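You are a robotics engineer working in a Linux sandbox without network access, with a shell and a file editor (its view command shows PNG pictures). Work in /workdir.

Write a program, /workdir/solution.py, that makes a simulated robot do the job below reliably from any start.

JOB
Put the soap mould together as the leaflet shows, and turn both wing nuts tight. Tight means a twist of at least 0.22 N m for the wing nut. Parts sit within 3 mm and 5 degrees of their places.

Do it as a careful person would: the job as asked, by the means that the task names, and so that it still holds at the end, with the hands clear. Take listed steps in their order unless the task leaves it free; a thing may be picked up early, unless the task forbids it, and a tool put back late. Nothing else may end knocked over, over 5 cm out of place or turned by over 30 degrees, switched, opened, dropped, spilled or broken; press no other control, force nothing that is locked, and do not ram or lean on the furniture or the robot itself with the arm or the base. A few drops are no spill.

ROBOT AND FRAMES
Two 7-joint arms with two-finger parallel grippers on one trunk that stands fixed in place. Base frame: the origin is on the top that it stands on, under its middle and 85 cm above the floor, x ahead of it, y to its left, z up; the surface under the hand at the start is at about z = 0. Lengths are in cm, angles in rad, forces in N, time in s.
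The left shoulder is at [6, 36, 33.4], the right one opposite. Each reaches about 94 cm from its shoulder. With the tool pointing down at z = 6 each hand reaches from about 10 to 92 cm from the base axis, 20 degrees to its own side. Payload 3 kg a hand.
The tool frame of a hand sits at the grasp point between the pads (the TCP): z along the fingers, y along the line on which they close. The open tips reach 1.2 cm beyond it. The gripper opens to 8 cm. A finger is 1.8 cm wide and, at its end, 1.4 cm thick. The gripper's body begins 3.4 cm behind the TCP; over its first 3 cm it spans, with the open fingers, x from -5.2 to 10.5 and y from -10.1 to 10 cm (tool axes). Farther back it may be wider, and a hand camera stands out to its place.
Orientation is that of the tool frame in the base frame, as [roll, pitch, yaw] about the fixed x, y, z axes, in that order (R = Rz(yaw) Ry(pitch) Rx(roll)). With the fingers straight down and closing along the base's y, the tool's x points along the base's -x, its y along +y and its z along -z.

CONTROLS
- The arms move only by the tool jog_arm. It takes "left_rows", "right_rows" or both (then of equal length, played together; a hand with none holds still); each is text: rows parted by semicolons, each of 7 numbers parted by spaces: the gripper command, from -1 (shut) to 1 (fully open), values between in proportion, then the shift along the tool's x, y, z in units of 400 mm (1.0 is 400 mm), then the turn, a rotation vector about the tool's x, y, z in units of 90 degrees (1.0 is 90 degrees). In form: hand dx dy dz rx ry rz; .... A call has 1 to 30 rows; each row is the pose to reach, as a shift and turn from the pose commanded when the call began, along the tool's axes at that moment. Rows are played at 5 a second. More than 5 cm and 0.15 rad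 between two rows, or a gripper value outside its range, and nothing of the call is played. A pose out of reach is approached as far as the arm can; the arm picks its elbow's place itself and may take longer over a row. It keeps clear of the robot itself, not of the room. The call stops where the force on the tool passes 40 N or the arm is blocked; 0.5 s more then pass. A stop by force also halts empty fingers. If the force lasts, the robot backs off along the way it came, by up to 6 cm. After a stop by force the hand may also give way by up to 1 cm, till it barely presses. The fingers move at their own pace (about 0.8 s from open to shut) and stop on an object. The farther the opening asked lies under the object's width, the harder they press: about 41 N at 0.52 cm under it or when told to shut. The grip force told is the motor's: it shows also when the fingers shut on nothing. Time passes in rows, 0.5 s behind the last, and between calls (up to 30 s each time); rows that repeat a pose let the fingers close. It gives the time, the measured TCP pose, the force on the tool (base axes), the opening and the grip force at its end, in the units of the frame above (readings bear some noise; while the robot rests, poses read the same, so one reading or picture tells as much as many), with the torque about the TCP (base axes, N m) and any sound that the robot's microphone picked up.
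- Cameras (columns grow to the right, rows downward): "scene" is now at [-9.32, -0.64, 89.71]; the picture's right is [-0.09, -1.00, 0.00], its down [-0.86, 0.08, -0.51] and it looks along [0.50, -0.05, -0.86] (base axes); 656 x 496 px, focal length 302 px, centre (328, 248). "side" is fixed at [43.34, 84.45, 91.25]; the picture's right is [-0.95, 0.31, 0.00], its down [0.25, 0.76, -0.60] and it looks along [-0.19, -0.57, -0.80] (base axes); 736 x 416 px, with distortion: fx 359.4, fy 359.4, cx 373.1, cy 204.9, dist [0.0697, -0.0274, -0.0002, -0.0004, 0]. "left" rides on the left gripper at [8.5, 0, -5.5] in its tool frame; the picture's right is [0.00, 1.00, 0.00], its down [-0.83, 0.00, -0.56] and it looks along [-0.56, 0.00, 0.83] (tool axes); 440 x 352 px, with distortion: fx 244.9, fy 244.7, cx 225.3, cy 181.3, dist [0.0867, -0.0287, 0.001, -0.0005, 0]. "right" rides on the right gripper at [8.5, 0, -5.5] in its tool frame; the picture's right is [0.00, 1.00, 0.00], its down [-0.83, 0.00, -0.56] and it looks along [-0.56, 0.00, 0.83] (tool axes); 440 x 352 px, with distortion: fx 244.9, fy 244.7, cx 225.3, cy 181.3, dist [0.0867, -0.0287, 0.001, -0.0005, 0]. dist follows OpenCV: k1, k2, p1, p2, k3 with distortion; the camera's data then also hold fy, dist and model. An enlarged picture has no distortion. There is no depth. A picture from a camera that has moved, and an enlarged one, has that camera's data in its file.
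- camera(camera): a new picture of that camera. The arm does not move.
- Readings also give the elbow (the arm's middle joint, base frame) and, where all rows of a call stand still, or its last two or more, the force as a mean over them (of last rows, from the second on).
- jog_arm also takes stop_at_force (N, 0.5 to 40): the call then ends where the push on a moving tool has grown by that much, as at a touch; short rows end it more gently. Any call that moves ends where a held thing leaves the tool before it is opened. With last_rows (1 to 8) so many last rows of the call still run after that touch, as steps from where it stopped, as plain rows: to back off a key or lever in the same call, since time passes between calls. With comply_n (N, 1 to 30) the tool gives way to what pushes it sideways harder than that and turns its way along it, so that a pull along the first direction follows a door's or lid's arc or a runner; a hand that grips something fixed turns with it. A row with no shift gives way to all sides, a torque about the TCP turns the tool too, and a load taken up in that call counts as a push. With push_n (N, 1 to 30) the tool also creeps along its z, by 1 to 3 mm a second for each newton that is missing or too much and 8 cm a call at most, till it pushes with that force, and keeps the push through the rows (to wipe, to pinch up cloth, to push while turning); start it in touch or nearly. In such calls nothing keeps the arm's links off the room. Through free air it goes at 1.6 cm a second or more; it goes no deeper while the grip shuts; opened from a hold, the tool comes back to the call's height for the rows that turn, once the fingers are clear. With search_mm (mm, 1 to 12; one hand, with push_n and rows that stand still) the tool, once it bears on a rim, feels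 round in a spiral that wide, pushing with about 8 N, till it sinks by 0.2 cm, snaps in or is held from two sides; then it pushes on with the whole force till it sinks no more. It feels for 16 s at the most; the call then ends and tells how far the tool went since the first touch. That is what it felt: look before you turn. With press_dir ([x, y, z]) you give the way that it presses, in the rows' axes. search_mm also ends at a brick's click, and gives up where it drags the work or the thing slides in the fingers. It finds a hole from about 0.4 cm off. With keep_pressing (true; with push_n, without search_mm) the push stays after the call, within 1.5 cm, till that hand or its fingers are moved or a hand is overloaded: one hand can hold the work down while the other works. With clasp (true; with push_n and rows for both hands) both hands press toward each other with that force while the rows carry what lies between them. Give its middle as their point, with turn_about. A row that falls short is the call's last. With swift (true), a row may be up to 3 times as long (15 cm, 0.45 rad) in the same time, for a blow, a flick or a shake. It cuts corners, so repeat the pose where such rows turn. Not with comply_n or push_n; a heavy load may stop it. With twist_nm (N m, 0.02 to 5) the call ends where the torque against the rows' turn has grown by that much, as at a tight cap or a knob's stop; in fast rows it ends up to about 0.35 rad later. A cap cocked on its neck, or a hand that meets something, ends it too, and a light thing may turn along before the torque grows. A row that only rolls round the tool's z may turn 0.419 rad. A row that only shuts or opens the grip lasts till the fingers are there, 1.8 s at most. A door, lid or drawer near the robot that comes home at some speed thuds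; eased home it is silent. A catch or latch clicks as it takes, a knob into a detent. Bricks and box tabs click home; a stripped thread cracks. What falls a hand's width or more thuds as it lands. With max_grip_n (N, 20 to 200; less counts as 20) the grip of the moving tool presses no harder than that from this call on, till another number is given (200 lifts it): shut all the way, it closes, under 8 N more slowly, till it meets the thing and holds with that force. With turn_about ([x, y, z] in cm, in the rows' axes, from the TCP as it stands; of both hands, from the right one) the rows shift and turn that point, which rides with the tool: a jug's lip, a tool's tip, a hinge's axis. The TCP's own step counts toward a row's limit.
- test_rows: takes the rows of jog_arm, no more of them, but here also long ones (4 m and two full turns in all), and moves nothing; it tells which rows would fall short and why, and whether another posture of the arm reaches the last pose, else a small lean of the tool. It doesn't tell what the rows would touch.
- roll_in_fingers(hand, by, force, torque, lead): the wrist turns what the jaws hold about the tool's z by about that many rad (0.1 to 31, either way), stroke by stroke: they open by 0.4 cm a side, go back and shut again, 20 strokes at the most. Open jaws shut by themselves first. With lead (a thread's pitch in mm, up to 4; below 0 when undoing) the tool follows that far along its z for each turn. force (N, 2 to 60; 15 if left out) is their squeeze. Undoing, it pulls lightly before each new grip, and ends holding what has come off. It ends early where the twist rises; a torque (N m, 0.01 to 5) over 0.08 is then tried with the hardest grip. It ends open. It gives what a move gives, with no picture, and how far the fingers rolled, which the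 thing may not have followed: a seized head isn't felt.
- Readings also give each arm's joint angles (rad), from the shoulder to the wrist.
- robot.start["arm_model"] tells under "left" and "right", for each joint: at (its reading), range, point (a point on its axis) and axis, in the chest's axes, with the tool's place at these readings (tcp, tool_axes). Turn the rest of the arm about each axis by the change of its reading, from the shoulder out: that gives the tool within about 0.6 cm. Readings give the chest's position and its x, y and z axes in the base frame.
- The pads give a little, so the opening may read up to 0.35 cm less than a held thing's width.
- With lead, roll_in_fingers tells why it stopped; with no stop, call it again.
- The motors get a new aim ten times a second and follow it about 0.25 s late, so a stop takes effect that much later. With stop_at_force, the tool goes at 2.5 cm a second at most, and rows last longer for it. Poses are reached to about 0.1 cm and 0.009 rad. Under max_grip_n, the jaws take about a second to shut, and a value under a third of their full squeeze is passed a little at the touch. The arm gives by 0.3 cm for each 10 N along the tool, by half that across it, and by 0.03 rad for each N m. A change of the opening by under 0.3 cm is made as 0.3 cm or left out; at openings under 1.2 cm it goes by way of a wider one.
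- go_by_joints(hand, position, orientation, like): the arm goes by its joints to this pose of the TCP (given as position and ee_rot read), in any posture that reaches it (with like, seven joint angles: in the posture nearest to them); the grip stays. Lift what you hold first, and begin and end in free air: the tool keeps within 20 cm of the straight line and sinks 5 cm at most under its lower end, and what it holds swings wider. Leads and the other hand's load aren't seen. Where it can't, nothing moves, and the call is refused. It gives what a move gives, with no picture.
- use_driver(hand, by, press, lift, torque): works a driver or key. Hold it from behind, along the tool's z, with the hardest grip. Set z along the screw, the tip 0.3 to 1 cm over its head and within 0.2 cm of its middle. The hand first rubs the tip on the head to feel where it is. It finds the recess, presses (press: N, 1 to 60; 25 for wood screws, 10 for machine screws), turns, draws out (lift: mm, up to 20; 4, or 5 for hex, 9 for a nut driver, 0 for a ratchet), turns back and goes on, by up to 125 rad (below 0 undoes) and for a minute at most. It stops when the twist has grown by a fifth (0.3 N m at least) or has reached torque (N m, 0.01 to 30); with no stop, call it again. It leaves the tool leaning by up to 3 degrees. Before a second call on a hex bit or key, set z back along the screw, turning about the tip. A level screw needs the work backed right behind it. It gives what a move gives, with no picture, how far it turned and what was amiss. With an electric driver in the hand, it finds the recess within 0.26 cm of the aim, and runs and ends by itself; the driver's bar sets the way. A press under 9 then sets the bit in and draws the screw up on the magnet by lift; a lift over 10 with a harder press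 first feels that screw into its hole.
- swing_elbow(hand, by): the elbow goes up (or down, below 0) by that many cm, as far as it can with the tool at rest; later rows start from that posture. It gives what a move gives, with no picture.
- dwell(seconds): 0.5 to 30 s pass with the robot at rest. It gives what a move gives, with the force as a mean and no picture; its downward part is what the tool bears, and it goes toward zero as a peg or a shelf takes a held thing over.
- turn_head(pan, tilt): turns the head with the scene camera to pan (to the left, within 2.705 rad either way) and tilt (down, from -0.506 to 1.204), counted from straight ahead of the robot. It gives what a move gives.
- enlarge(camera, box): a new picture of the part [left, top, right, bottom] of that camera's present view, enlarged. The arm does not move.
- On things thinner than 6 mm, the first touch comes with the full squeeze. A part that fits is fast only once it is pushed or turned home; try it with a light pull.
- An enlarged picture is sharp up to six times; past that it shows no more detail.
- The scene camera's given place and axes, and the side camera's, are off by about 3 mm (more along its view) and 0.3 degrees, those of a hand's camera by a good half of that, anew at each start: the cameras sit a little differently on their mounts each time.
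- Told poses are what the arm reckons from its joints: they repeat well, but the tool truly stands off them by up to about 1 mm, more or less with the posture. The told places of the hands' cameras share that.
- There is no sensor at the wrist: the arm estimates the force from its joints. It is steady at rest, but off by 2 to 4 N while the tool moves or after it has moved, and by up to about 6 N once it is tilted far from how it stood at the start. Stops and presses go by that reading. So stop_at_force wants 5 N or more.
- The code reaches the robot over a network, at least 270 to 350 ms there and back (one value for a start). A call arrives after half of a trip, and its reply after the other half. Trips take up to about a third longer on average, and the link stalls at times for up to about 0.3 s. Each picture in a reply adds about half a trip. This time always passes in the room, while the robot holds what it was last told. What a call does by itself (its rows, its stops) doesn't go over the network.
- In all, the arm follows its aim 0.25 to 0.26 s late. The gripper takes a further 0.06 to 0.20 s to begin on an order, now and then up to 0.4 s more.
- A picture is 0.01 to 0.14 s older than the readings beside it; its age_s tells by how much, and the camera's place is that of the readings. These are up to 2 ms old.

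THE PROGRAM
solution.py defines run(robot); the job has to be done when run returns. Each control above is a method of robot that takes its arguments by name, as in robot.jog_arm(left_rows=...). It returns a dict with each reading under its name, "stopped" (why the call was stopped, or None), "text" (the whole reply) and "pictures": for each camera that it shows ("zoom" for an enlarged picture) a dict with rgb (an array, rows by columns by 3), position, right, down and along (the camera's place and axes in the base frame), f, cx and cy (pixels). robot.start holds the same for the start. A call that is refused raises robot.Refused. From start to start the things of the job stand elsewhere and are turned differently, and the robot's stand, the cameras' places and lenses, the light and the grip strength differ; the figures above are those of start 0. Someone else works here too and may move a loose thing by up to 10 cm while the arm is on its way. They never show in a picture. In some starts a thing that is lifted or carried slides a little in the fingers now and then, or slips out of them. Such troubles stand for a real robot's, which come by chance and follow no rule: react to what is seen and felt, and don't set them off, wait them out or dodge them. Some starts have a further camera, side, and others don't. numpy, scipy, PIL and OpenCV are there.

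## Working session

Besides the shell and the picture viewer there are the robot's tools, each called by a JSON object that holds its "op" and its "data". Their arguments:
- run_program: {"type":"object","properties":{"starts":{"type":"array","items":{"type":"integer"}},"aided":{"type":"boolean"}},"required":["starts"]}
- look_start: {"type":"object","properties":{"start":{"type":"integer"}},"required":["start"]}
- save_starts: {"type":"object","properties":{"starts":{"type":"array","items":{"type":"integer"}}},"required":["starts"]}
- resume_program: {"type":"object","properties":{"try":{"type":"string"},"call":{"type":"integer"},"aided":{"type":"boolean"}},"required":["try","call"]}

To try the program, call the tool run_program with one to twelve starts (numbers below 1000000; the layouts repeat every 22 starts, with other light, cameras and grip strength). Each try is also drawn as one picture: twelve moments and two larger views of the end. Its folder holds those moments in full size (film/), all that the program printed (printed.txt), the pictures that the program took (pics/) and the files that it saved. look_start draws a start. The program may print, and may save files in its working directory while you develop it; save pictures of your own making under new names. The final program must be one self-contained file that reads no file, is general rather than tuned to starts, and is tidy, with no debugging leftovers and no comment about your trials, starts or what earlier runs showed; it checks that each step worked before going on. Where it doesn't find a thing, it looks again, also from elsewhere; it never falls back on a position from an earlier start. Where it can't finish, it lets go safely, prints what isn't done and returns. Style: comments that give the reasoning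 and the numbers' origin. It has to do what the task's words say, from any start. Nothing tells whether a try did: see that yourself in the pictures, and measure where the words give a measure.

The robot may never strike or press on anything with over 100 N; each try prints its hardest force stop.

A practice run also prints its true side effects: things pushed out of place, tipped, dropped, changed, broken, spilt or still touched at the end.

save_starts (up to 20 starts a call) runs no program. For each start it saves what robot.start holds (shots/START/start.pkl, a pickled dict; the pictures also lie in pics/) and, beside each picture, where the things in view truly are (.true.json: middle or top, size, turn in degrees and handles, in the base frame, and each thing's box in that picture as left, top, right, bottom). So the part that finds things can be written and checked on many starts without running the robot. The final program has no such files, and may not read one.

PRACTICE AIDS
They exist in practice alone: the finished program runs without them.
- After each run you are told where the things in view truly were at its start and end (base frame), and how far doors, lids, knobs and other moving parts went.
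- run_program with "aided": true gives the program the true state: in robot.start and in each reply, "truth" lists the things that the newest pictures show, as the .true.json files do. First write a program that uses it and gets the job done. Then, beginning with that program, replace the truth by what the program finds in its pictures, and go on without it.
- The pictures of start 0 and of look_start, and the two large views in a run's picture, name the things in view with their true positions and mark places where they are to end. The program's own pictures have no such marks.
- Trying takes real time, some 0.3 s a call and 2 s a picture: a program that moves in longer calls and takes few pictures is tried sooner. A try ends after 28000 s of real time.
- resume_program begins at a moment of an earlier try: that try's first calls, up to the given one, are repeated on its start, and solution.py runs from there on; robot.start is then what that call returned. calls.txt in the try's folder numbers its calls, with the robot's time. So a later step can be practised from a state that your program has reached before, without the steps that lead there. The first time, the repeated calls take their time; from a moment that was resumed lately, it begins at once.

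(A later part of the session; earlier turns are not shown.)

```bash
cd /workdir && cat dev/src/30_vision.py dev/src/35_search.py
```

```text
# ----------------------------------------------------------------------------
# Pictures, and fitting a shape's edges to them
# ----------------------------------------------------------------------------

CUBE = Shape([slab((-1, 1), (-1, 1), (-1, 1))], 1)
# Hue is told as log(red / green) and log(blue / green), less those of the base's wood, which takes
# out the camera's cast. For each kind: its hue in light, in shade, and the spread about that line.
HUES = {"side": ((0, 0), (0.17, -0.33), 0.04), "long divider": ((-0.22, 0.33), (-0.07, 0.11), 0.04),
        "end": ((0.13, -0.02), (0.16, -0.14), 0.04), "cross divider": ((-0.8, 0.72), (-0.5, 0.53), 0.1),
        "clamp block": ((0.09, 0.1), (0.16, 0), 0.04), "wing nut": ((-0.24, 0.32), (-0.12, 0.22), 0.035)}


def hue(rgb):
    logs = np.log(rgb + 3)
    return logs[..., ::2] - logs[..., 1:2]


class Picture:
    """An enlarged picture of a hand's camera; these have no distortion."""

    def __init__(self, shot, mount, fingers, wood=None):
        self.told = pose(shot["position"], Rotation.from_matrix(
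            np.c_[shot["right"], shot["down"], shot["along"]]).as_matrix())
        self.camera = self.told @ mount
        self.focal, self.centre = shot["f"], np.array([shot["cx"], shot["cy"]]) - 0.5
        self.rgb = cv2.GaussianBlur(np.asarray(shot["rgb"], np.float32), (0, 0), 0.7)
        self.size = np.array(self.rgb.shape[1::-1])
        self.fingers = [(CUBE, finger) for finger in fingers]
        self.wood = wood

    @property
    def eye(self):
        return self.camera[:3, 3]

    def pixels(self, local):
        """Where points given in the camera's own frame show."""
        return self.focal * local[..., :2] / np.maximum(local[..., 2:], 0.5) + self.centre

    def project(self, points):
        return self.pixels(carry(inv(self.camera), points))

    def rays(self, pixels):
        return unit(np.insert((pixels - self.centre) / self.focal, 2, 1, axis=-1)) @ self.camera[:3, :3].T

    def scale(self, point):
        """Pixels for a cm at a point."""
        return self.focal / max(carry(inv(self.camera), point)[2], 5)

    def shows(self, pixels):
        return ((pixels > 3) & (pixels < self.size - 4)).all(-1)

    def colours(self, pixels):
        if not pixels.size:
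            return np.zeros((*pixels.shape[:-1], 3))
        flat = pixels.reshape(len(pixels), -1, 2).astype(np.float32)
        found = cv2.remap(self.rgb, flat, None, cv2.INTER_LINEAR, borderMode=cv2.BORDER_REPLICATE)
        return found.reshape(*pixels.shape[:-1], 3)

    def likeness(self, kind, rgb):
        """How much some colours are like those of a kind of part (0 to 1)."""
        lit, shaded, spread_ = map(np.array, HUES[kind])
        off, way = hue(rgb) - self.wood - lit, shaded - lit
        off -= np.clip(off @ way / (way @ way), 0, 1)[..., None] * way
        return np.exp(-0.5 * (off ** 2).sum(-1) / spread_ ** 2)

    def sees(self, points, hiders):
        """Which points are in the picture and behind none of `hiders`, pairs of shape and pose."""
        seen = self.shows(self.project(points))
        for shape, where in [*hiders, *self.fingers]:
            back = np.linalg.inv(where)
            seen[seen] = ~shape.hides(carry(back, points[seen]), carry(back, self.eye))
        return seen

    def edges_of(self, shape, where, hiders):
        """The shape's edge points that show, and the direction across each in the picture."""
        facing = (shape.faces * (carry(inv(where), self.eye) - shape.points)[:, None]).sum(2) > 0
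        index = np.flatnonzero(~shape.smooth | (facing[:, 0] != facing[:, 1]))
        index = index[self.sees(carry(where, shape.points[index]), [(shape, where), *hiders])]
        points = shape.points[index]
        along = unit(self.project(carry(where, points + 0.01 * shape.ways[index])) - self.project(carry(where, points)))
        return points, along[:, ::-1] * (-1, 1)

    def find_edges(self, pixels, across, reach):
        """How far across from each pixel the likeliest edge lies, and how clear it is (0 to 1)."""
        steps = np.arange(-np.ceil(reach) - 2, np.ceil(reach) + 3)
        aside = np.array([-2, 0, 2])[:, None, None] * (across[:, ::-1] * (-1, 1))[:, None, None]
        profile = self.colours(pixels[:, None, None] + aside + steps[:, None] * across[:, None, None]).mean(1)
        # Contrast counts against the brightness, so that edges in shade weigh the same.
        slope = np.linalg.norm(profile[:, 2:] - profile[:, :-2], axis=2) / (profile.mean((1, 2))[:, None] + 25)
        before, peak, after = slope[:, :-2], slope[:, 1:-1], slope[:, 2:]
        offset = steps[2:-2] + np.clip(0.5 * (after - before) / np.maximum(2 * peak - before - after, 1e-6), -1, 1)
        clear = np.where((peak >= before) & (peak > after), np.clip((peak - 0.04) / (peak + 0.04), 0, 1), 0)
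        best = np.arange(len(pixels)), (clear / (1 + (1.5 * offset / reach) ** 2)).argmax(1)
        return offset[best], clear[best]


def fit_edges(shape, pictures, seen_from, slack, hiders=(), reach=0.3):
    """Finds the values that lay a shape's edges on those in the pictures.

    `seen_from(values)` gives the shape's pose in each camera's frame; `slack` is how far each value
    may be expected to lie from zero, and `reach` how many cm the edges may be off at first.
    """
    slack = np.asarray(slack, float)
    values = np.zeros(len(slack))
    for narrow in (1, 0.6, 0.35, 0.2, 0.1):
        matches = []
        for picture, local in zip(pictures, seen_from(values)):
            where = picture.camera @ local
            scale = picture.scale(carry(where, shape.middle))
            points, across = picture.edges_of(shape, where, hiders)
            pixels, span = picture.pixels(carry(local, points)), max(2.0, narrow * reach * scale)
            offset, clear = picture.find_edges(pixels, across, span)
            # Neighbours on an edge err together: a picture counts for 30 points at most.
            trust = clear / (0.4 + 0.01 * scale) ** 2 * min(1, 30 / max(len(points), 1))
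            matches.append((points, across, (pixels * across).sum(1) + offset, trust, np.full(len(points), span / 3)))

        def misses(values):
            return np.concatenate([(picture.pixels(carry(local, points)) * across).sum(1) - found for
                                   picture, local, (points, across, found, _, _) in zip(pictures, seen_from(values), matches)])

        trust, tolerance = (np.concatenate([match[k] for match in matches]) for k in (3, 4))
        for loosen in (3, 1.5, 1):
            miss = misses(values)
            slopes = np.array([misses(values + 1e-4 * step) - miss for step in np.eye(len(values))]) / 1e-4
            weighted = slopes * trust / (1 + (miss / (loosen * tolerance)) ** 2)
            values = values - np.linalg.solve(weighted @ slopes.T + np.diag(slack ** -2), weighted @ miss + values / slack ** 2)
    return values


def fit_pose(shape, guess, pictures, slack, hiders=(), reach=0.3, axes=np.eye(3)):
    """The pose near `guess` that fits the pictures, and how well they support it (0 to 1).

    `slack` is how far the guess may be off, along and about `axes`.
    """
    pivot = pose(carry(guess, shape.middle), axes)

    def placed(values):
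        return pivot @ from_step(values[:6]) @ inv(pivot) @ guess

    # The arm stands up to 1 mm off, differently from one place to the next. The newest picture
    # rules, as the hand acts from there; the older ones may shift a little.
    def seen_from(values):
        shifts = np.r_[values[6:], 0, 0].reshape(-1, 2)
        return [shift(*moved) @ inv(picture.camera) @ placed(values) for picture, moved in zip(pictures, shifts)]

    values = fit_edges(shape, pictures, seen_from, [*slack] + [0.06] * (2 * len(pictures) - 2), hiders, reach)
    support = np.concatenate([edge_support(shape, picture.camera @ local, picture, hiders)
                              for picture, local in zip(pictures, seen_from(values))])
    return placed(values), support.sum() / max(len(support), 20)


def edge_support(shape, where, picture, hiders=()):
    """For each of a shape's edge points in view, how well an edge of the picture lies on it (0 to 1)."""
    points, across = picture.edges_of(shape, where, hiders)
    near = 1 + 0.04 * picture.scale(carry(where, shape.middle))
    offset, clear = picture.find_edges(picture.project(carry(where, points)), across, near)
    return clear * np.clip(2 - 2 * np.abs(offset) / near, 0, 1)


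# ----------------------------------------------------------------------------
# Searching a picture for a shape
# ----------------------------------------------------------------------------

def directions(count):
    """Unit vectors spread evenly over the sphere (a golden spiral)."""
    z, angle = 1 - (2 * np.arange(count) + 1) / count, np.arange(count) * np.pi * (3 - np.sqrt(5))
    return np.c_[np.sqrt(1 - z * z) * np.cos(angle), np.sqrt(1 - z * z) * np.sin(angle), z]


VIEWS = directions(300)


@functools.cache
def templates(shape):
    """For each of VIEWS, points that show from there: 24 on edges that run lengthwise,
    24 on the other edges and 16 on faces."""
    def some(which, count):
        return np.flatnonzero(which)[np.linspace(0, which.sum() - 1, count).astype(int)]

    edges, spots = [], []
    for eye in shape.middle + 40 * VIEWS:
        facing = (shape.faces * (eye - shape.points)[:, None]).sum(2) > 0
        shown = (~shape.smooth | (facing[:, 0] != facing[:, 1])) & ~shape.hides(shape.points, eye)
        lengthwise = np.abs(shape.ways[:, 0]) > 0.8
        edges.append(np.r_[some(shown & lengthwise, 24), some(shown & ~lengthwise, 24)])
        spots.append(some(~shape.hides(shape.spots, eye), 16))
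    return np.array(edges), np.array(spots)


class Sweep:
    """A picture made ready for sliding one shape over it."""

    def __init__(self, picture, kind, point, reach, bench):
        self.picture, self.shape = picture, SHAPES.get(kind, BASE)
        likeness = picture.likeness(kind, picture.rgb) if kind in HUES else np.ones(picture.rgb.shape[:2])
        # Parts that are known already account for the edges and colours where they show.
        unknown = np.ones(picture.rgb.shape[:2], np.float32)
        for each in itertools.chain(*(part.boxes for part in bench.parts)):
            corners = picture.project(carry(each, CUBE.corners))
            cv2.fillConvexPoly(unknown, cv2.convexHull(np.int32(corners.round())), 0.2)
        # Coarse enough to forgive the steps between turns: 50 px for a nut, 115 for a side.
        self.shrink = min(1, (30 / self.shape.size + 4) / picture.scale(point))
        rgb, likeness, unknown = (cv2.resize(each, None, fx=self.shrink, fy=self.shrink, interpolation=cv2.INTER_AREA)
                                  for each in (picture.rgb, likeness, unknown))
        # For 8 directions, how clear an edge lies across each within a pixel of every place.
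        dx, dy = (cv2.Sobel(rgb, cv2.CV_32F, *order) / 4 for order in ((1, 0), (0, 1)))
        slopes = np.array([np.linalg.norm(np.cos(angle) * dx + np.sin(angle) * dy, axis=2)
                           for angle in np.arange(8) * np.pi / 8]) / (cv2.blur(rgb.mean(2), (5, 5)) + 25)
        slopes = np.maximum(0, slopes - 1.5 * np.roll(slopes, 4, 0) - 0.03)
        layers = [cv2.GaussianBlur(cv2.dilate(slope / (slope + 0.08), np.ones((3, 3))), (0, 0), 0.8) for slope in slopes]
        self.half = int(reach * self.shrink * picture.scale(point)) + 1
        self.width = 2 * self.half + 1
        layers = np.uint8(255 * np.array(layers + [likeness]) * cv2.erode(unknown, np.ones((3, 3))))
        layers = np.pad(layers, [(0, 0)] + [(self.width,) * 2] * 2)
        self.windows = np.lib.stride_tricks.sliding_window_view(layers, (self.width,) * 2, (1, 2))

    def slide(self, turns, point):
        """For each turn, the best score within reach of a point, and the ray to the shape's middle there."""
        picture, shape = self.picture, self.shape
        if len(turns) > 500:  # in lots, to spare memory
            return tuple(map(np.concatenate, zip(self.slide(turns[:500], point), self.slide(turns[500:], point))))

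        def pixels(points):
            return (picture.project(point + (points - shape.middle) @ turns.transpose(0, 2, 1)) + 0.5) * self.shrink - 0.5

        def means(layers, places):
            corners = places.round().astype(int) + self.width - self.half
            columns, rows = np.clip(corners, 0, np.array(self.windows.shape[2:0:-1]) - 1).T
            return sum(self.windows[index].astype(np.uint16) for index in zip(layers.T, rows, columns)) / (255 * len(rows))

        edges, spots = (each[((picture.eye - point) @ turns @ VIEWS.T).argmax(1)] for each in templates(shape))
        places = pixels(shape.points[edges])
        along = pixels(shape.points[edges] + 0.01 * shape.ways[edges]) - places
        layers = (np.arctan2(along[..., 1], along[..., 0]) * 8 / np.pi + 4).round().astype(int) % 8
        # Long straight lines are everywhere: the ends and notches have to show as well.
        outline = np.sqrt(means(layers[:, :24], places[:, :24]) * means(layers[:, 24:], places[:, 24:]))
        colour = means(np.full(spots.shape, 8), pixels(shape.spots[spots]))
        scores = (outline * (0.3 + 0.7 * np.sqrt(colour))).reshape(len(turns), -1)
        moves = np.c_[np.divmod(scores.argmax(1), self.width)][:, ::-1] - self.half
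        return scores.max(1), picture.rays(picture.project(point) + moves / self.shrink)


def turns_of(kind, ups):
    """The ways for a part to lie with one of `ups`, in its own frame, upward.

    The yaws lie so close that none of its points is over 0.4 cm off the nearest.
    """
    if kind != "clamp block":
        ups = ups[ups[:, 1] >= 0]  # the others look the same after half a turn
    count = 72 if SHAPES[kind].size > 10 else 24
    level = Rotation.from_euler("zy", np.c_[-np.arctan2(ups[:, 1], ups[:, 0]), -np.arccos(ups[:, 2])]).as_matrix()
    yaws = Rotation.from_euler("z", np.arange(count)[:, None] * 2 * np.pi / count).as_matrix()
    return (yaws[:, None] @ level).reshape(-1, 3, 3)


def likely_turns(kind, resting):
    """The turns in which a part rests on a level top, or else those in which it may lean as well."""
    ups = np.r_[np.eye(3), -np.eye(3)] if resting else np.r_[np.eye(3), -np.eye(3), directions(200)]
    return turns_of(kind, ups[np.abs(ups[:, 0]) < 0.4] if SHAPES[kind].size > 10 else ups)


def sightings(kind, picture, bench):
    """Poses in which a wide picture may show a part that is not yet known, and their scores, the best first."""
    shape, turns = SHAPES[kind], likely_turns(kind, resting=True)
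    rises = -((shape.corners - shape.middle) @ turns[:, 2].T).min(0)
    sweep = Sweep(picture, kind, np.array([30, 0, 2]), 3.5, bench)
    tops = np.concatenate([bench.frame @ [BOARD, BASE.boxes[0]]]
                          + [part.boxes for part in bench.parts if part.seat is not None])
    solids = np.concatenate([bench.stand, bench.frame @ SURROUNDINGS, tops] + [part.boxes for part in bench.parts])
    found = []
    for x, y in itertools.product(np.arange(6, 60, 6), np.arange(-54, 55, 6)):
        # It may lie on the table, on the board or on what stands of the mould.
        below = tops[clearance(tops[:, None], box((x - 3, x + 3), (y - 3, y + 3), (0, 9))[None]) < 0]
        for floor in {0, *np.round(below[:, 2, 3] + np.abs(below[:, 2, :3]).sum(1), 1)}:
            point = np.array([x, y, floor + 1.2])
            if picture.shows(picture.project(point)):
                scores, rays = sweep.slide(turns, point)
                best = scores.argmax()
                middle = picture.eye + rays[best] * (floor + rises[best] - picture.eye[2]) / rays[best, 2]
                where = pose(middle, turns[best]) @ pose(-shape.middle)
                if clearance(where @ shape.boxes, solids) > -1:
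                    found.append((scores[best], where, middle))
    found.sort(key=lambda each: -each[0])
    found = [(score, where) for k, (score, where, middle) in enumerate(found)
             if all(np.linalg.norm((middle - better)[:2]) > 2 for _, _, better in found[:k])]
    fits = [(score, *verify(kind, where, [picture], bench.hiders())) for score, where in found[:10]]
    return sorted(((where, np.sqrt(score * support)) for score, where, support in fits), key=lambda fit: -fit[1])


def colour_support(kind, where, pictures, hiders):
    """How much the faces of a part that would show there have its colour (0 to 1)."""
    spots = carry(where, SHAPES[kind].spots)
    likeness = np.concatenate([picture.likeness(kind, picture.colours(picture.project(
        spots[picture.sees(spots, [(SHAPES[kind], where), *hiders])]))) for picture in pictures])
    return likeness.sum() / max(len(likeness), 5)


def verify(kind, guess, pictures, hiders, slack=(0.4, 0.4, 0.4, 0.1, 0.1, 0.1), reach=0.5, axes=np.eye(3)):
    """Fits a part to the pictures from a guess; tells how well its edges and colour agree, if it has room there."""
    where, support = fit_pose(SHAPES[kind], guess, pictures, slack, hiders, reach, axes)
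    spots = carry(where, SHAPES[kind].spots)
    buried = sum(shape.holds(carry(inv(place), spots)).mean() for shape, place in hiders)  # in other things
    return where, support * min(1, 0.4 + 2 * colour_support(kind, where, pictures, hiders)) * (buried < 0.25)


def recognise(kind, pictures, point, bench):
    """The pose near a point that best fits close pictures from different sides, and how well."""
    shape, turns, hiders = SHAPES[kind], likely_turns(kind, resting=False), bench.hiders()
    scores, rays = map(np.array, zip(*[Sweep(picture, kind, point, 2.5, bench).slide(turns, point) for picture in pictures]))
    # The middle lies where the rays of the pictures come nearest to each other.
    square = np.eye(3) - rays[..., :, None] * rays[..., None, :]
    eyes = np.array([picture.eye for picture in pictures])[:, None, :, None]
    middles = np.linalg.solve(square.sum(0) + 0.01 * np.eye(3), (square @ eyes).sum(0) + 0.01 * point[:, None])
    sunk = -((shape.corners - shape.middle) @ turns[:, 2].T).min(0) - middles[:, 2, 0]
    score = scores.mean(0) - 0.1 * (np.linalg.norm(square @ (middles - eyes), axis=(2, 3)).max(0) + np.maximum(0, sunk))
    fits = []
    for _ in range(8):
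        best = score.argmax()
        guess = pose(middles[best, :, 0], turns[best]) @ pose(-shape.middle)
        fits.append(verify(kind, guess, pictures, hiders))
        score[(turns * turns[best]).sum((1, 2)) > 1 + 2 * np.cos(12 * DEG)] = -1

    def evidence(fit):
        """Counts the edges that show: seen from above, a board's plain edge would pass for its notched one."""
        return (fit[1] - 0.35) * sum(len(picture.edges_of(shape, fit[0], hiders)[0]) for picture in pictures) ** 0.7

    best = max(fits, key=evidence)[0] @ pose(shape.middle)
    fits += [verify(kind, best @ turn(axis, np.pi) @ pose(-shape.middle), pictures, hiders) for axis in (X, Y)]
    return max(fits, key=evidence)


def find_base(picture):
    """The mould's frame as one picture from high above tells it, and how well that fits."""
    turns = Rotation.from_euler("z", np.arange(-45, 46, 3)[:, None] * DEG).as_matrix()
    point = picture.eye * (1, 1, 0) + BASE.middle
    scores, rays = Sweep(picture, "base", point, 22, Bench()).slide(turns, point)
    ray = rays[scores.argmax()]
    guess = pose(picture.eye + ray * (point - picture.eye)[2] / ray[2], turns[scores.argmax()]) @ pose(-BASE.middle)
    return fit_pose(BASE, guess, [picture], (1, 1, 0.05, 0.001, 0.001, 0.05), reach=1)


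def wood_hue(picture, frame):
    """The hue of the base's top, between its grooves."""
    spots = list(itertools.product((-7.2, -3, 3, 7.2), range(-10, 11, 2), [BASE_TOP]))
    return np.median(hue(picture.colours(picture.project(carry(frame, spots)))), 0)


def fit_base(guess, pictures, hiders):
    """The mould's frame, and the camera's mount, from pictures taken with the hand turned differently."""
    def frame(values):
        return guess @ shift(*values[:3]) @ turn(Z, values[3])

    def seen_from(values):
        shifts = values[10:].reshape(-1, 3)
        return [shift(*moved) @ inv(picture.told @ from_step(values[4:10])) @ frame(values)
                for picture, moved in zip(pictures, shifts)]

    # The board lies flat on the table. The mount may be 2 mm and 0.2 degrees off, the arm 0.5 mm.
    slack = [1, 1, 0.05, 0.02] + [0.25] * 3 + [0.004] * 3 + [0.04] * (3 * len(pictures))
    values = fit_edges(BASE, pictures, seen_from, slack, hiders, reach=0.7)
    return frame(values), from_step(values[4:10])
```

```bash
cd /workdir && cat dev/src/40_chain.py dev/src/50_arm.py dev/src/55_eyes.py
```

```text
# ----------------------------------------------------------------------------
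# The arm's joints
# ----------------------------------------------------------------------------

class Chain:
    """Kinematics of one arm, from the model that the robot gives."""

    def __init__(self, start, side):
        model = start["arm_model"][side]
        chest = pose(start["chest position"], np.array(start["chest axes"]).T)
        self.at = np.array(model["at"])
        self.low, self.high = np.array(model["range"]).T
        self.points = carry(chest, model["point"])
        self.axes = unit(np.array(model["axis"]) @ chest[:3, :3].T)
        self.tool = chest @ pose(model["tcp"], np.array(model["tool_axes"]).T)
        self.shoulder = self.points[0]
        # The turn about each joint's axis, as the matrix for Rodrigues' formula.
        self.twists = np.array([pose(point) @ np.pad(np.cross(np.eye(3), axis), (0, 1)) @ pose(-point)
                                for point, axis in zip(self.points, self.axes)])
        # The joints that roll (1, 3, 5, 7) count the other way round on one arm.
        self.sense = np.sign(self.axes[0, 2])

    def forward(self, joints):
        """Tool poses, joint points and joint axes for rows of joint angles."""
        angles = (np.atleast_2d(joints) - self.at)[..., None, None]
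        turns = np.eye(4) + np.sin(angles) * self.twists + (1 - np.cos(angles)) * (self.twists @ self.twists)
        links = np.stack(list(itertools.accumulate(turns.transpose(1, 0, 2, 3), np.matmul)), 1)
        points, lines = ((links[..., :3, :3] @ each[..., None])[..., 0] for each in (self.points, self.axes))
        return links[:, 6] @ self.tool, points + links[..., :3, 3], lines

    def solve(self, target, joints, rounds=25, hold_third=False):
        """Damped least squares from each row of `joints`; tells which arrived."""
        joints = np.array(np.atleast_2d(joints), float)
        arm = 30.0  # cm that weigh as much as one rad
        for _ in range(rounds):
            tools, points, lines = self.forward(joints)
            twist = Rotation.from_matrix(target[:3, :3] @ tools[:, :3, :3].transpose(0, 2, 1))
            miss = np.c_[(target[:3, 3] - tools[:, :3, 3]) / arm, twist.as_rotvec()]
            arrived = np.abs(miss).max(1) < 2e-3
            if arrived.all():
                break
            slopes = np.concatenate([cross(lines, tools[:, None, :3, 3] - points) / arm, lines], 2)
            if hold_third:
                slopes[:, 2] = 0
            normal = slopes.transpose(0, 2, 1) @ slopes + 1e-3 * np.eye(6)
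            change = (slopes @ np.linalg.solve(normal, miss[..., None]))[..., 0]
            change /= np.maximum(1, np.abs(change).max(1, keepdims=True) / 0.5)
            joints = joints + change
            joints[:, :6] = np.clip(joints[:, :6], self.low[:6], self.high[:6])
        joints[:, 6] = (joints[:, 6] - self.mid[6] + np.pi) % (2 * np.pi) + self.mid[6] - np.pi
        return joints, arrived

    def limbs(self, joints, spare=0.0):
        """Boxes round the shoulder (two), the upper arm, the elbow, the forearm and the bow in which that holds the wrist."""
        _, points, lines = self.forward(joints)
        shoulder, elbow, wrist = points[:, 1], points[:, 3], points[:, 5]
        bend = shoulder + 19 * self.sense * lines[:, 2]
        along, inward = unit(wrist - elbow), self.sense * lines[:, 5]
        boxes = np.tile(np.eye(4), (len(points), 6, 1, 1))
        # Each runs between two points and has half a width along a joint's axis, and half a thickness.
        for limb, (first, last, hinge, width, thickness) in enumerate([
                (shoulder - 7.5 * Z, shoulder + 7.5 * Z, lines[:, 1], 10, 5.5),
                (shoulder - 6 * Z, shoulder + 6 * Z, lines[:, 1], 13, 3.5),
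                (shoulder, bend, lines[:, 1], 6.5, 6),
                (bend, elbow + 7 * unit(elbow - bend), lines[:, 3], 12, 7),
                (elbow - 7 * along, wrist + 5.5 * along, inward, 6, 6),
                (wrist - 22 * along + 8 * inward, wrist + 4.5 * along + 8 * inward, inward, 4.5, 4.5)]):
            third = unit(cross(last - first, hinge))
            boxes[:, limb, :3] = np.stack([(last - first) / 2, (width + spare) * unit(cross(third, last - first)),
                                           (thickness + spare) * third, (first + last) / 2], 2)
        return boxes

    @property
    def mid(self):
        return (self.low + self.high) / 2

    def room(self, joints):
        """How far the tightest joint is from its stop."""
        return np.minimum(joints - self.low, self.high - joints).min(-1)

    def strain(self, joints):
        """Low for a plain posture: elbow up, no joint near its stop, and neither
        shoulder nor wrist so straight that two of their axes line up."""
        joints = np.atleast_2d(joints)
        near = np.maximum(0, 0.5 - np.minimum(joints - self.low, self.high - joints))
        return (8 * (near ** 2).sum(1) + 0.5 * joints[:, 2] ** 2 + 0.05 * joints[:, 4] ** 2
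                + 2 * np.maximum(0, 0.25 - np.abs(joints[:, 1]))
                + 2 * np.maximum(0, 0.35 - np.abs(joints[:, 5])))

    def postures(self, target):
        """Joint angles that reach a tool pose, the plainest first."""
        wrist = carry(target, (0, 0, -20)) - self.shoulder
        bearing = np.arctan2(wrist[1], wrist[0]) * self.sense
        seeds = [(bearing - 0.7 * third, 0.4, third, 2.1, fifth, 0.9, self.mid[6])
                 for third in (0, -0.4, 0.4, -0.9, 0.9) for fifth in (0, -1.5, 1.5)]
        seeds = np.array(seeds)
        # Spin the last joint first so that the search begins near the right roll.
        tools = self.forward(seeds)[0]
        spin = np.arctan2(tools[:, :3, 1] @ target[:3, 0] - tools[:, :3, 0] @ target[:3, 1],
                          tools[:, :3, 0] @ target[:3, 0] + tools[:, :3, 1] @ target[:3, 1])
        seeds[:, 6] += spin * np.sign(self.axes[6] @ self.tool[:3, 2])
        joints, arrived = self.solve(target, seeds, hold_third=True)
        joints = joints[arrived & (self.room(joints) > 0.12)]
        joints = joints[np.sort(np.unique(joints.round(1), axis=0, return_index=True)[1])]
        return joints[np.argsort(self.strain(joints))]
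# ----------------------------------------------------------------------------
# Moving an arm
# ----------------------------------------------------------------------------

# The first joint stays turned a little inward, so that the shoulder's bulges point away from the bench.
PARKED = np.array([0.3, -0.65, -1.0, 2.1, -0.55, 1.4, -0.8])


class Setback(Exception):
    """A step did not work out; the job goes on from a fresh look."""


class Stuck(Setback):
    """No way on is known, and only a better look could bring one up."""


class Arm:
    """One arm, its gripper and its camera."""

    def __init__(self, robot, side, readings, bench):
        self.robot, self.side, self.readings, self.bench = robot, side, readings, bench
        self.chain = Chain(robot.start, side)
        self.other = None
        # The pose it is making for, and those at which something went wrong, with how much that tells against them.
        self.errand, self.mishaps = None, []
        # Rows count from the commanded pose, which no reading gives.
        self.aim = self.pose
        self.opening = float(np.clip(self.width, 0, 8))
        # The part in the fingers, how it was taken, and its pose in the tool's frame.
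        self.held, self.grasp, self.hold = None, None, None
        # How the camera truly sits against where it is said to be, and how it sees the base's wood.
        self.mount, self.wood = np.eye(4), None
        x, y, _ = self.chain.shoulder
        # Its foot and column, with the 1.5 cm that the robot keeps clear of itself.
        self.column = np.array([box((x - 17, x), (y - 10, y + 10), (0, 10)), *post(x, y, 9.3, 10), *post(x, y, 8.3, 42)])
        bench.stand = np.concatenate([bench.stand, self.column])
        self.parked = np.concatenate([self.chain.limbs(PARKED, 1.5)[0], self.chain.forward(PARKED)[0] @ hand_boxes(8)])

    def read(self, name):
        return np.array(self.readings[f"{self.side}_{name}"], float)

    @property
    def pose(self):
        return pose(self.read("position"), Rotation.from_euler("xyz", self.read("ee_rot")).as_matrix())

    @property
    def joints(self):
        return self.read("joint angles")

    @property
    def roll(self):
        """How far the last joint has turned the hand about its fingers, from the middle of its range."""
        return (self.joints[6] - self.chain.mid[6]) * np.sign(self.chain.axes[6] @ self.chain.tool[:3, 2])

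    @property
    def width(self):
        return float(self.read("gripper_width"))

    # Room

    def boxes(self):
        """The hand and what it holds, in the tool's frame."""
        hand = hand_boxes(self.width)
        return np.concatenate([hand, self.hold @ self.held.shape.boxes]) if self.held else hand

    def obstacles(self):
        """What the hand has to keep off. The other arm counts as it stands now."""
        other = self.other
        return np.concatenate([self.bench.boxes((self.held, other.held)),
                               other.chain.limbs(other.joints, 1.5)[0], other.pose @ other.boxes()])

    def forearm_room(self, joints):
        """The gap between the forearm and the bench's things, or the other arm's column."""
        fixed = self.bench.boxes((self.held, self.other.held))
        not_own = ~(fixed[:, None] == self.column).all((2, 3)).any(1)
        return clearance(self.chain.limbs(joints)[:, 4:], fixed[not_own])

    def above(self, tool, least):
        """A pose at least so far above this one, and little more, at which the hand is in free air."""
        poses = np.array([lifted(tool, height) for height in least + np.arange(12)])
        room = clearance(poses[:, None] @ self.boxes(), self.obstacles())
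        return poses[(np.minimum(room, 1.5) - 0.08 * np.arange(12)).argmax()]

    def posture(self, target, near=None, below=None):
        """The best joint angles for a pose and what they cost, or (None, inf).

        With `below`, the arm has to get from there to that second pose as well.
        """
        joints = self.chain.postures(target)
        if not len(joints):
            return None, np.inf

        def strain(joints):
            room = self.forearm_room(joints)
            return np.where(room > 0.2, self.chain.strain(joints) + 0.5 * np.maximum(0, 2 - room), np.inf)

        cost = strain(joints)
        if below is not None:
            lower, arrived = self.chain.solve(below, joints, hold_third=True)
            arrived &= (self.chain.room(lower) > 0.12) & (np.abs(lower - joints).max(1) < 1)
            cost = np.where(arrived, np.maximum(cost, strain(lower)), np.inf)
        if near is not None:
            cost += 0.1 * np.abs(joints - near).sum(1)
        return (joints[cost.argmin()], cost.min()) if cost.min() < np.inf else (None, np.inf)

    def approach(self, goal, near=None):
        """The same for coming down to a pose past the other arm. Where that went wrong before, it costs more."""
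        room = clearance(np.array([lifted(goal, height) @ HAND for height in (0, 4, 8)]), self.other.parked).min()
        joints, cost = self.posture(lifted(goal, 7), near, goal) if room > 0.5 else (None, np.inf)
        return joints, cost + max(0, 2 - room) + sum(
            weight for failed, weight in self.mishaps if np.less(gap(failed, goal), (4, 0.4)).all())

    # Straight moves

    def play(self, poses, **options):
        """One call of jog_arm through these tool poses; returns why it stopped, if it did."""
        steps = [step_of(inv(self.aim) @ row) / np.repeat([40, np.pi / 2], 3) for row in poses]
        rows = "; ".join(" ".join(f"{n:.5f}" for n in (self.opening / 4 - 1, *step)) for step in steps)
        reply = self.robot.jog_arm(**{f"{self.side}_rows": rows}, **options)
        self.readings.update(reply)
        distance, angle = gap(poses[-1], self.pose)
        if reply["stopped"] or "push_n" in options or distance > 0.6 or angle > 0.1:
            way = poses[-1][:3, 3] - self.aim[:3, 3]
            if "row's line" in str(reply["stopped"]) and np.linalg.norm(way) > 0.05:
                share = (self.pose[:3, 3] - self.aim[:3, 3]) @ way / (way @ way)
                self.aim = between(self.aim, poses[-1], share)
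            else:
                self.aim = self.pose
            if not reply["stopped"] and "push_n" not in options:
                return "the arm fell short"
        else:
            self.aim = poses[-1]
        return reply["stopped"]

    def line(self, target, stride=3.0, **options):
        """Straight to a pose. A row may be 5 cm and 0.15 rad long."""
        start = self.aim
        distance, angle = gap(start, target)
        count = int(max(1, np.ceil(distance / stride), np.ceil(angle / 0.12)))
        poses = [between(start, target, (k + 1) / count) for k in range(count)] + [target]
        for first in range(0, len(poses), 30):
            stopped = self.play(poses[first:first + 30], **options)
            if stopped:
                return stopped
        return None

    def grip(self, opening):
        self.opening = float(np.clip(opening, 0, 8))
        self.play([self.aim] * 2)

    # Moves by the joints

    def route(self, target, joints, refused=()):
        """Stops on a clear way to a posture, or None. Between stops the joints turn evenly.

        `refused` lists the legs, as pairs of postures, that the robot would not go.
        """
        boxes, obstacles = self.boxes(), self.obstacles()
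        shares = np.linspace(0, 1, 25)[:, None]
        # 1.5 cm of room all the way, unless the way begins or ends nearer to something.
        least = min(1.5, clearance(np.array([self.pose, target])[:, None] @ boxes, obstacles).min() - 0.3)
        least_forearm = min(1.5, self.forearm_room(np.array([self.joints, joints])).min() - 0.2)

        Stop = collections.namedtuple("Stop", "tool joints")
        verdicts = {}

        def clear(a, b):
            key = np.r_[a.joints, b.joints].tobytes()
            if key not in verdicts:
                path = a.joints + shares * (b.joints - a.joints)
                tools = self.chain.forward(path)[0]
                places = tools[:, :3, 3]
                # The robot itself refuses a way that sinks by 5 cm or strays by 20.
                verdicts[key] = (
                    min(places[0, 2], places[-1, 2]) - places[:, 2].min() < 4
                    and np.linalg.norm(places - places[0] - shares * (places[-1] - places[0]), axis=1).max() < 18
                    and all(np.abs(np.subtract(leg, (a.joints, b.joints))).max() > 0.15 for leg in refused)
                    and clearance(tools[:, None] @ boxes, obstacles, 2).min() > least
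                    and self.forearm_room(path).min() > least_forearm)
            return verdicts[key]

        def stop_at(position, like):
            """The tool turned as it is in a posture, but at another place."""
            moved = pose(position, self.chain.forward(like)[0][0, :3, :3])
            (found,), (arrived,) = self.chain.solve(moved, like)
            return [Stop(moved, found)] * bool(arrived and np.abs(found - like).max() < 1.2 and self.chain.room(found) > 0.1)

        def way_on(way, move, like):
            return [way + [stop] for stop in stop_at(way[-1].tool[:3, 3] + move, like) if clear(way[-1], stop)]

        def plain_ways(end):
            """Ways out of an end that don't turn the hand: upward, or toward the open middle."""
            inward = OPEN_AIR - end.tool[:3, 3]
            moves = [4 * Z, 10 * Z, 22 * Z, 0.4 * inward, inward] + [10 * unit(inward * mask) for mask in (X, Y, X + Y)]
            return [way for move in moves if np.linalg.norm(move) > 3 for way in way_on([end], move, end.joints)]

        def random_ways(ways, far_end):
            """Out of a tight corner: a step any way from any stop, turning a little toward the far end."""
            return [new for way in chance.choices(ways, k=16) for new in way_on(
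                way, 0.2 * (OPEN_AIR - way[-1].tool[:3, 3]) + [chance.gauss(0, 5) for _ in range(3)],
                way[-1].joints + chance.random() ** 2 * (far_end.joints - way[-1].joints) / 2)]

        def length(way):
            return sum(6 + gap(a.tool, b.tool)[0] for a, b in zip(way, way[1:]))

        start, goal, chance = Stop(self.pose, self.joints), Stop(target, joints), random.Random(len(refused))
        exits, entries, tried = [[start]], [[goal]], set()
        for attempt in range(12):
            # Joints swing the hand in an arc; more legs hold it nearer to the straight line.
            links = sorted((a + b + 8 * legs, k, m, legs) for (k, a), (m, b), legs in itertools.product(
                enumerate(map(length, exits)), enumerate(map(length, entries)), (1, 2, 3) if attempt else (1,))
                if (k, m, legs) not in tried)
            for _, k, m, legs in links[:250] if attempt < 2 else chance.sample(links, min(len(links), 60)):
                tried.add((k, m, legs))
                first, last = exits[k][-1], entries[m][-1]
                middle = [stop for share in np.arange(1, legs) / legs for stop in stop_at(
                    (first.tool + share * (last.tool - first.tool))[:3, 3], first.joints + share * (last.joints - first.joints))]
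                if all(clear(a, b) for a, b in zip([first] + middle, middle + [last])):
                    return exits[k][1:] + middle + entries[m][::-1]
            exits += random_ways(exits, goal) if attempt else plain_ways(start)
            entries += random_ways(entries, start) if attempt else plain_ways(goal)
        return None

    def travel(self, target, joints=None):
        """Through free air to a pose."""
        if joints is None:
            joints = self.posture(target, self.joints)[0]
        refused = []
        while joints is not None and len(refused) < 6 and (stops := self.route(target, joints, refused)):
            for stop, like in stops:
                try:
                    reply = self.robot.go_by_joints(
                        hand=self.side, position=stop[:3, 3].tolist(), like=like.tolist(),
                        orientation=Rotation.from_matrix(stop[:3, :3]).as_euler("xyz").tolist())
                except self.robot.Refused:
                    refused.append((self.joints, like))
                    break
                self.readings.update(reply)
                self.aim = stop
                if reply["stopped"] or gap(stop, self.pose)[0] > 1:
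                    self.aim = self.pose
                    raise Setback(f"the {self.side} arm was stopped on its way: {reply['stopped']}")
            else:
                return
        raise Setback(f"the {self.side} arm has no clear way")

    def hover(self, goal, height):
        """Through free air to some height over a pose, in a posture that can go down to it."""
        target, self.errand = self.above(goal, height), goal
        joints, _ = self.posture(target, self.joints, goal)
        if joints is None:
            raise Setback(f"the {self.side} arm does not reach there")
        self.travel(target, joints)

    def park(self):
        """Out to its own side, high over the table and out of the other arm's way."""
        if np.abs(self.joints - PARKED).max() > 0.1:
            self.travel(self.chain.forward(PARKED)[0][0], PARKED)
# ----------------------------------------------------------------------------
# Looking
# ----------------------------------------------------------------------------

def zoom(arm, cut):
    return arm.robot.enlarge(camera=arm.side, box=np.round(cut).astype(int).tolist())["pictures"]["zoom"]


def as_picture(arm, shot):
    return Picture(shot, arm.mount, arm.pose @ hand_boxes(arm.width)[:6], arm.wood)


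def snap(arm, points=None):
    """A picture of the arm's camera, enlarged so that it just takes in the points."""
    lens = arm.robot.start["pictures"][arm.side]
    size = np.array(lens["rgb"].shape[1::-1], float)
    middle, half = size / 2, size / 2
    if points is not None:
        local = carry(inv(arm.pose @ CAMERA), points)
        pixels = np.clip(lens["f"] * local[:, :2] / np.maximum(local[:, 2:], 1) + (lens["cx"], lens["cy"]), 0, size)
        half = size / 2 * max((np.ptp(pixels, axis=0) / size).max(), 1 / 6)  # sharp up to six times
        middle = np.clip((pixels.min(0) + pixels.max(0)) / 2, half, size - half)
    return as_picture(arm, zoom(arm, np.r_[middle - half, middle + half]))


def mosaic(arm):
    """The camera's whole view at twice its detail, put together from four enlarged pictures."""
    lens = arm.robot.start["pictures"][arm.side]
    size = np.array(lens["rgb"].shape[1::-1])
    whole = {"rgb": np.zeros((*2 * size[::-1], 3), np.uint8), "f": 2 * lens["f"], "cx": 2 * lens["cx"], "cy": 2 * lens["cy"]}
    for corner in itertools.product((0, 0.48), repeat=2):
        tile = zoom(arm, np.r_[size * corner, size * np.add(corner, 0.52)])
        ratio = whole["f"] / tile["f"]
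        origin = [whole[name] - 0.5 - ratio * (tile[name] - 0.5) for name in ("cx", "cy")]
        cv2.warpAffine(np.ascontiguousarray(tile["rgb"]), np.c_[ratio * np.eye(2), origin], (2 * size).tolist(),
                       whole["rgb"], cv2.INTER_LINEAR, cv2.BORDER_TRANSPARENT)
    return as_picture(arm, {**tile, **whole})


def around(point, radius):
    return point + radius * np.r_[np.eye(3), -np.eye(3)]


def go_look(arm, point, radius, unlike=(), yaw=None):
    """Brings the camera to a thing of that radius, to see it from another side than the eyes `unlike`."""
    arm.other.park()
    distance = 16 + radius  # the fingers, 10 cm ahead of the camera, stay well clear of it
    leeway = min(0.4, 0.7 - radius / distance)
    options = []
    for heading, tilt, aside in itertools.product(
            np.arange(12) * 30 * DEG if yaw is None else [yaw], (0, 17 * DEG, 34 * DEG), (0, -leeway, leeway)):
        tool = from_above((0, 0, 0), heading, tilt)
        # The point lies a little above the picture's middle, clear of the fingers.
        tool[:3, 3] = point - carry(tool @ CAMERA, distance * unit(np.array([aside, -0.1, 1])))
        eye = carry(tool, CAMERA[:3, 3])
        parted = min([np.arccos(np.clip(unit(eye - point) @ unit(seen - point), -1, 1)) for seen in unlike] + [9])
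        options.append((3 * max(0, 40 * DEG - parted) + 0.2 * abs(aside) + tilt ** 2 + 0.1 * gap(tool, arm.aim)[1], tool, eye))
    tools = np.array([tool for _, tool, _ in options])
    room = clearance(tools[:, None] @ arm.boxes(), arm.obstacles())
    ranked = []
    for (cost, tool, eye), free in zip(options, room):
        if free > 2:
            hidden = sum(shape.hides(carry(inv(where), around(point, 0.8)), carry(inv(where), eye)).mean()
                         for shape, where in arm.bench.hiders()[1:]
                         if np.linalg.norm(carry(where, shape.middle) - point) > 1.5)
            ranked.append((cost + 2 * hidden + 0.3 * (4 - free), tool))
    ranked.sort(key=lambda option: option[0])
    best = (np.inf, None, None)
    for cost, tool in ranked:
        if cost + 0.3 > best[0]:
            break
        joints, strain = arm.posture(tool, arm.joints)
        if cost + strain < best[0] and arm.route(tool, joints):
            best = (cost + strain, tool, joints)
    if best[1] is None:
        raise Setback(f"the {arm.side} camera cannot get there")
    arm.travel(*best[1:])


def close_ups(arms, point, radius, unlike=()):
    """Two pictures of a place from different sides, by the first arm that gets there; or None."""
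    for arm in arms:
        pictures = []
        try:
            for _ in range(2):
                go_look(arm, point, radius, [*unlike, *(picture.eye for picture in pictures)])
                pictures.append(snap(arm, around(point, radius + 1.5)))
            return pictures
        except Setback:
            continue
    return None


def overlook(arm, eye, yaw=0.0):
    """Brings the camera to a place, looking straight down."""
    arm.other.park()
    tool = from_above((0, 0, 0), yaw, np.arcsin(-CAMERA[0, 2]))
    tool[:3, 3] = eye - carry(tool, CAMERA[:3, 3])
    arm.travel(tool)


def calibrate(arm, earlier=()):
    """Measures the base, and how the camera sits on the hand, by looking from three sides."""
    bench, pictures = arm.bench, list(earlier)
    for yaw in (0, -90 * DEG, 90 * DEG, 45 * DEG, -45 * DEG):
        if len(pictures) < 3 + len(earlier):
            try:
                go_look(arm, carry(bench.frame, BASE_TOP * Z), 14, yaw=yaw)
            except Setback:
                continue
            pictures.append(snap(arm, carry(bench.frame, BASE.corners * (1.15, 1.1, 0.3))))
    if len(pictures) < 2:
        raise Setback(f"the {arm.side} camera does not get a view of the base")
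    bench.frame, arm.mount = fit_base(bench.frame, pictures, bench.hiders()[1:])
    for picture in pictures:
        picture.camera = picture.told @ arm.mount
    arm.wood = np.median([wood_hue(picture, bench.frame) for picture in pictures], 0)
```

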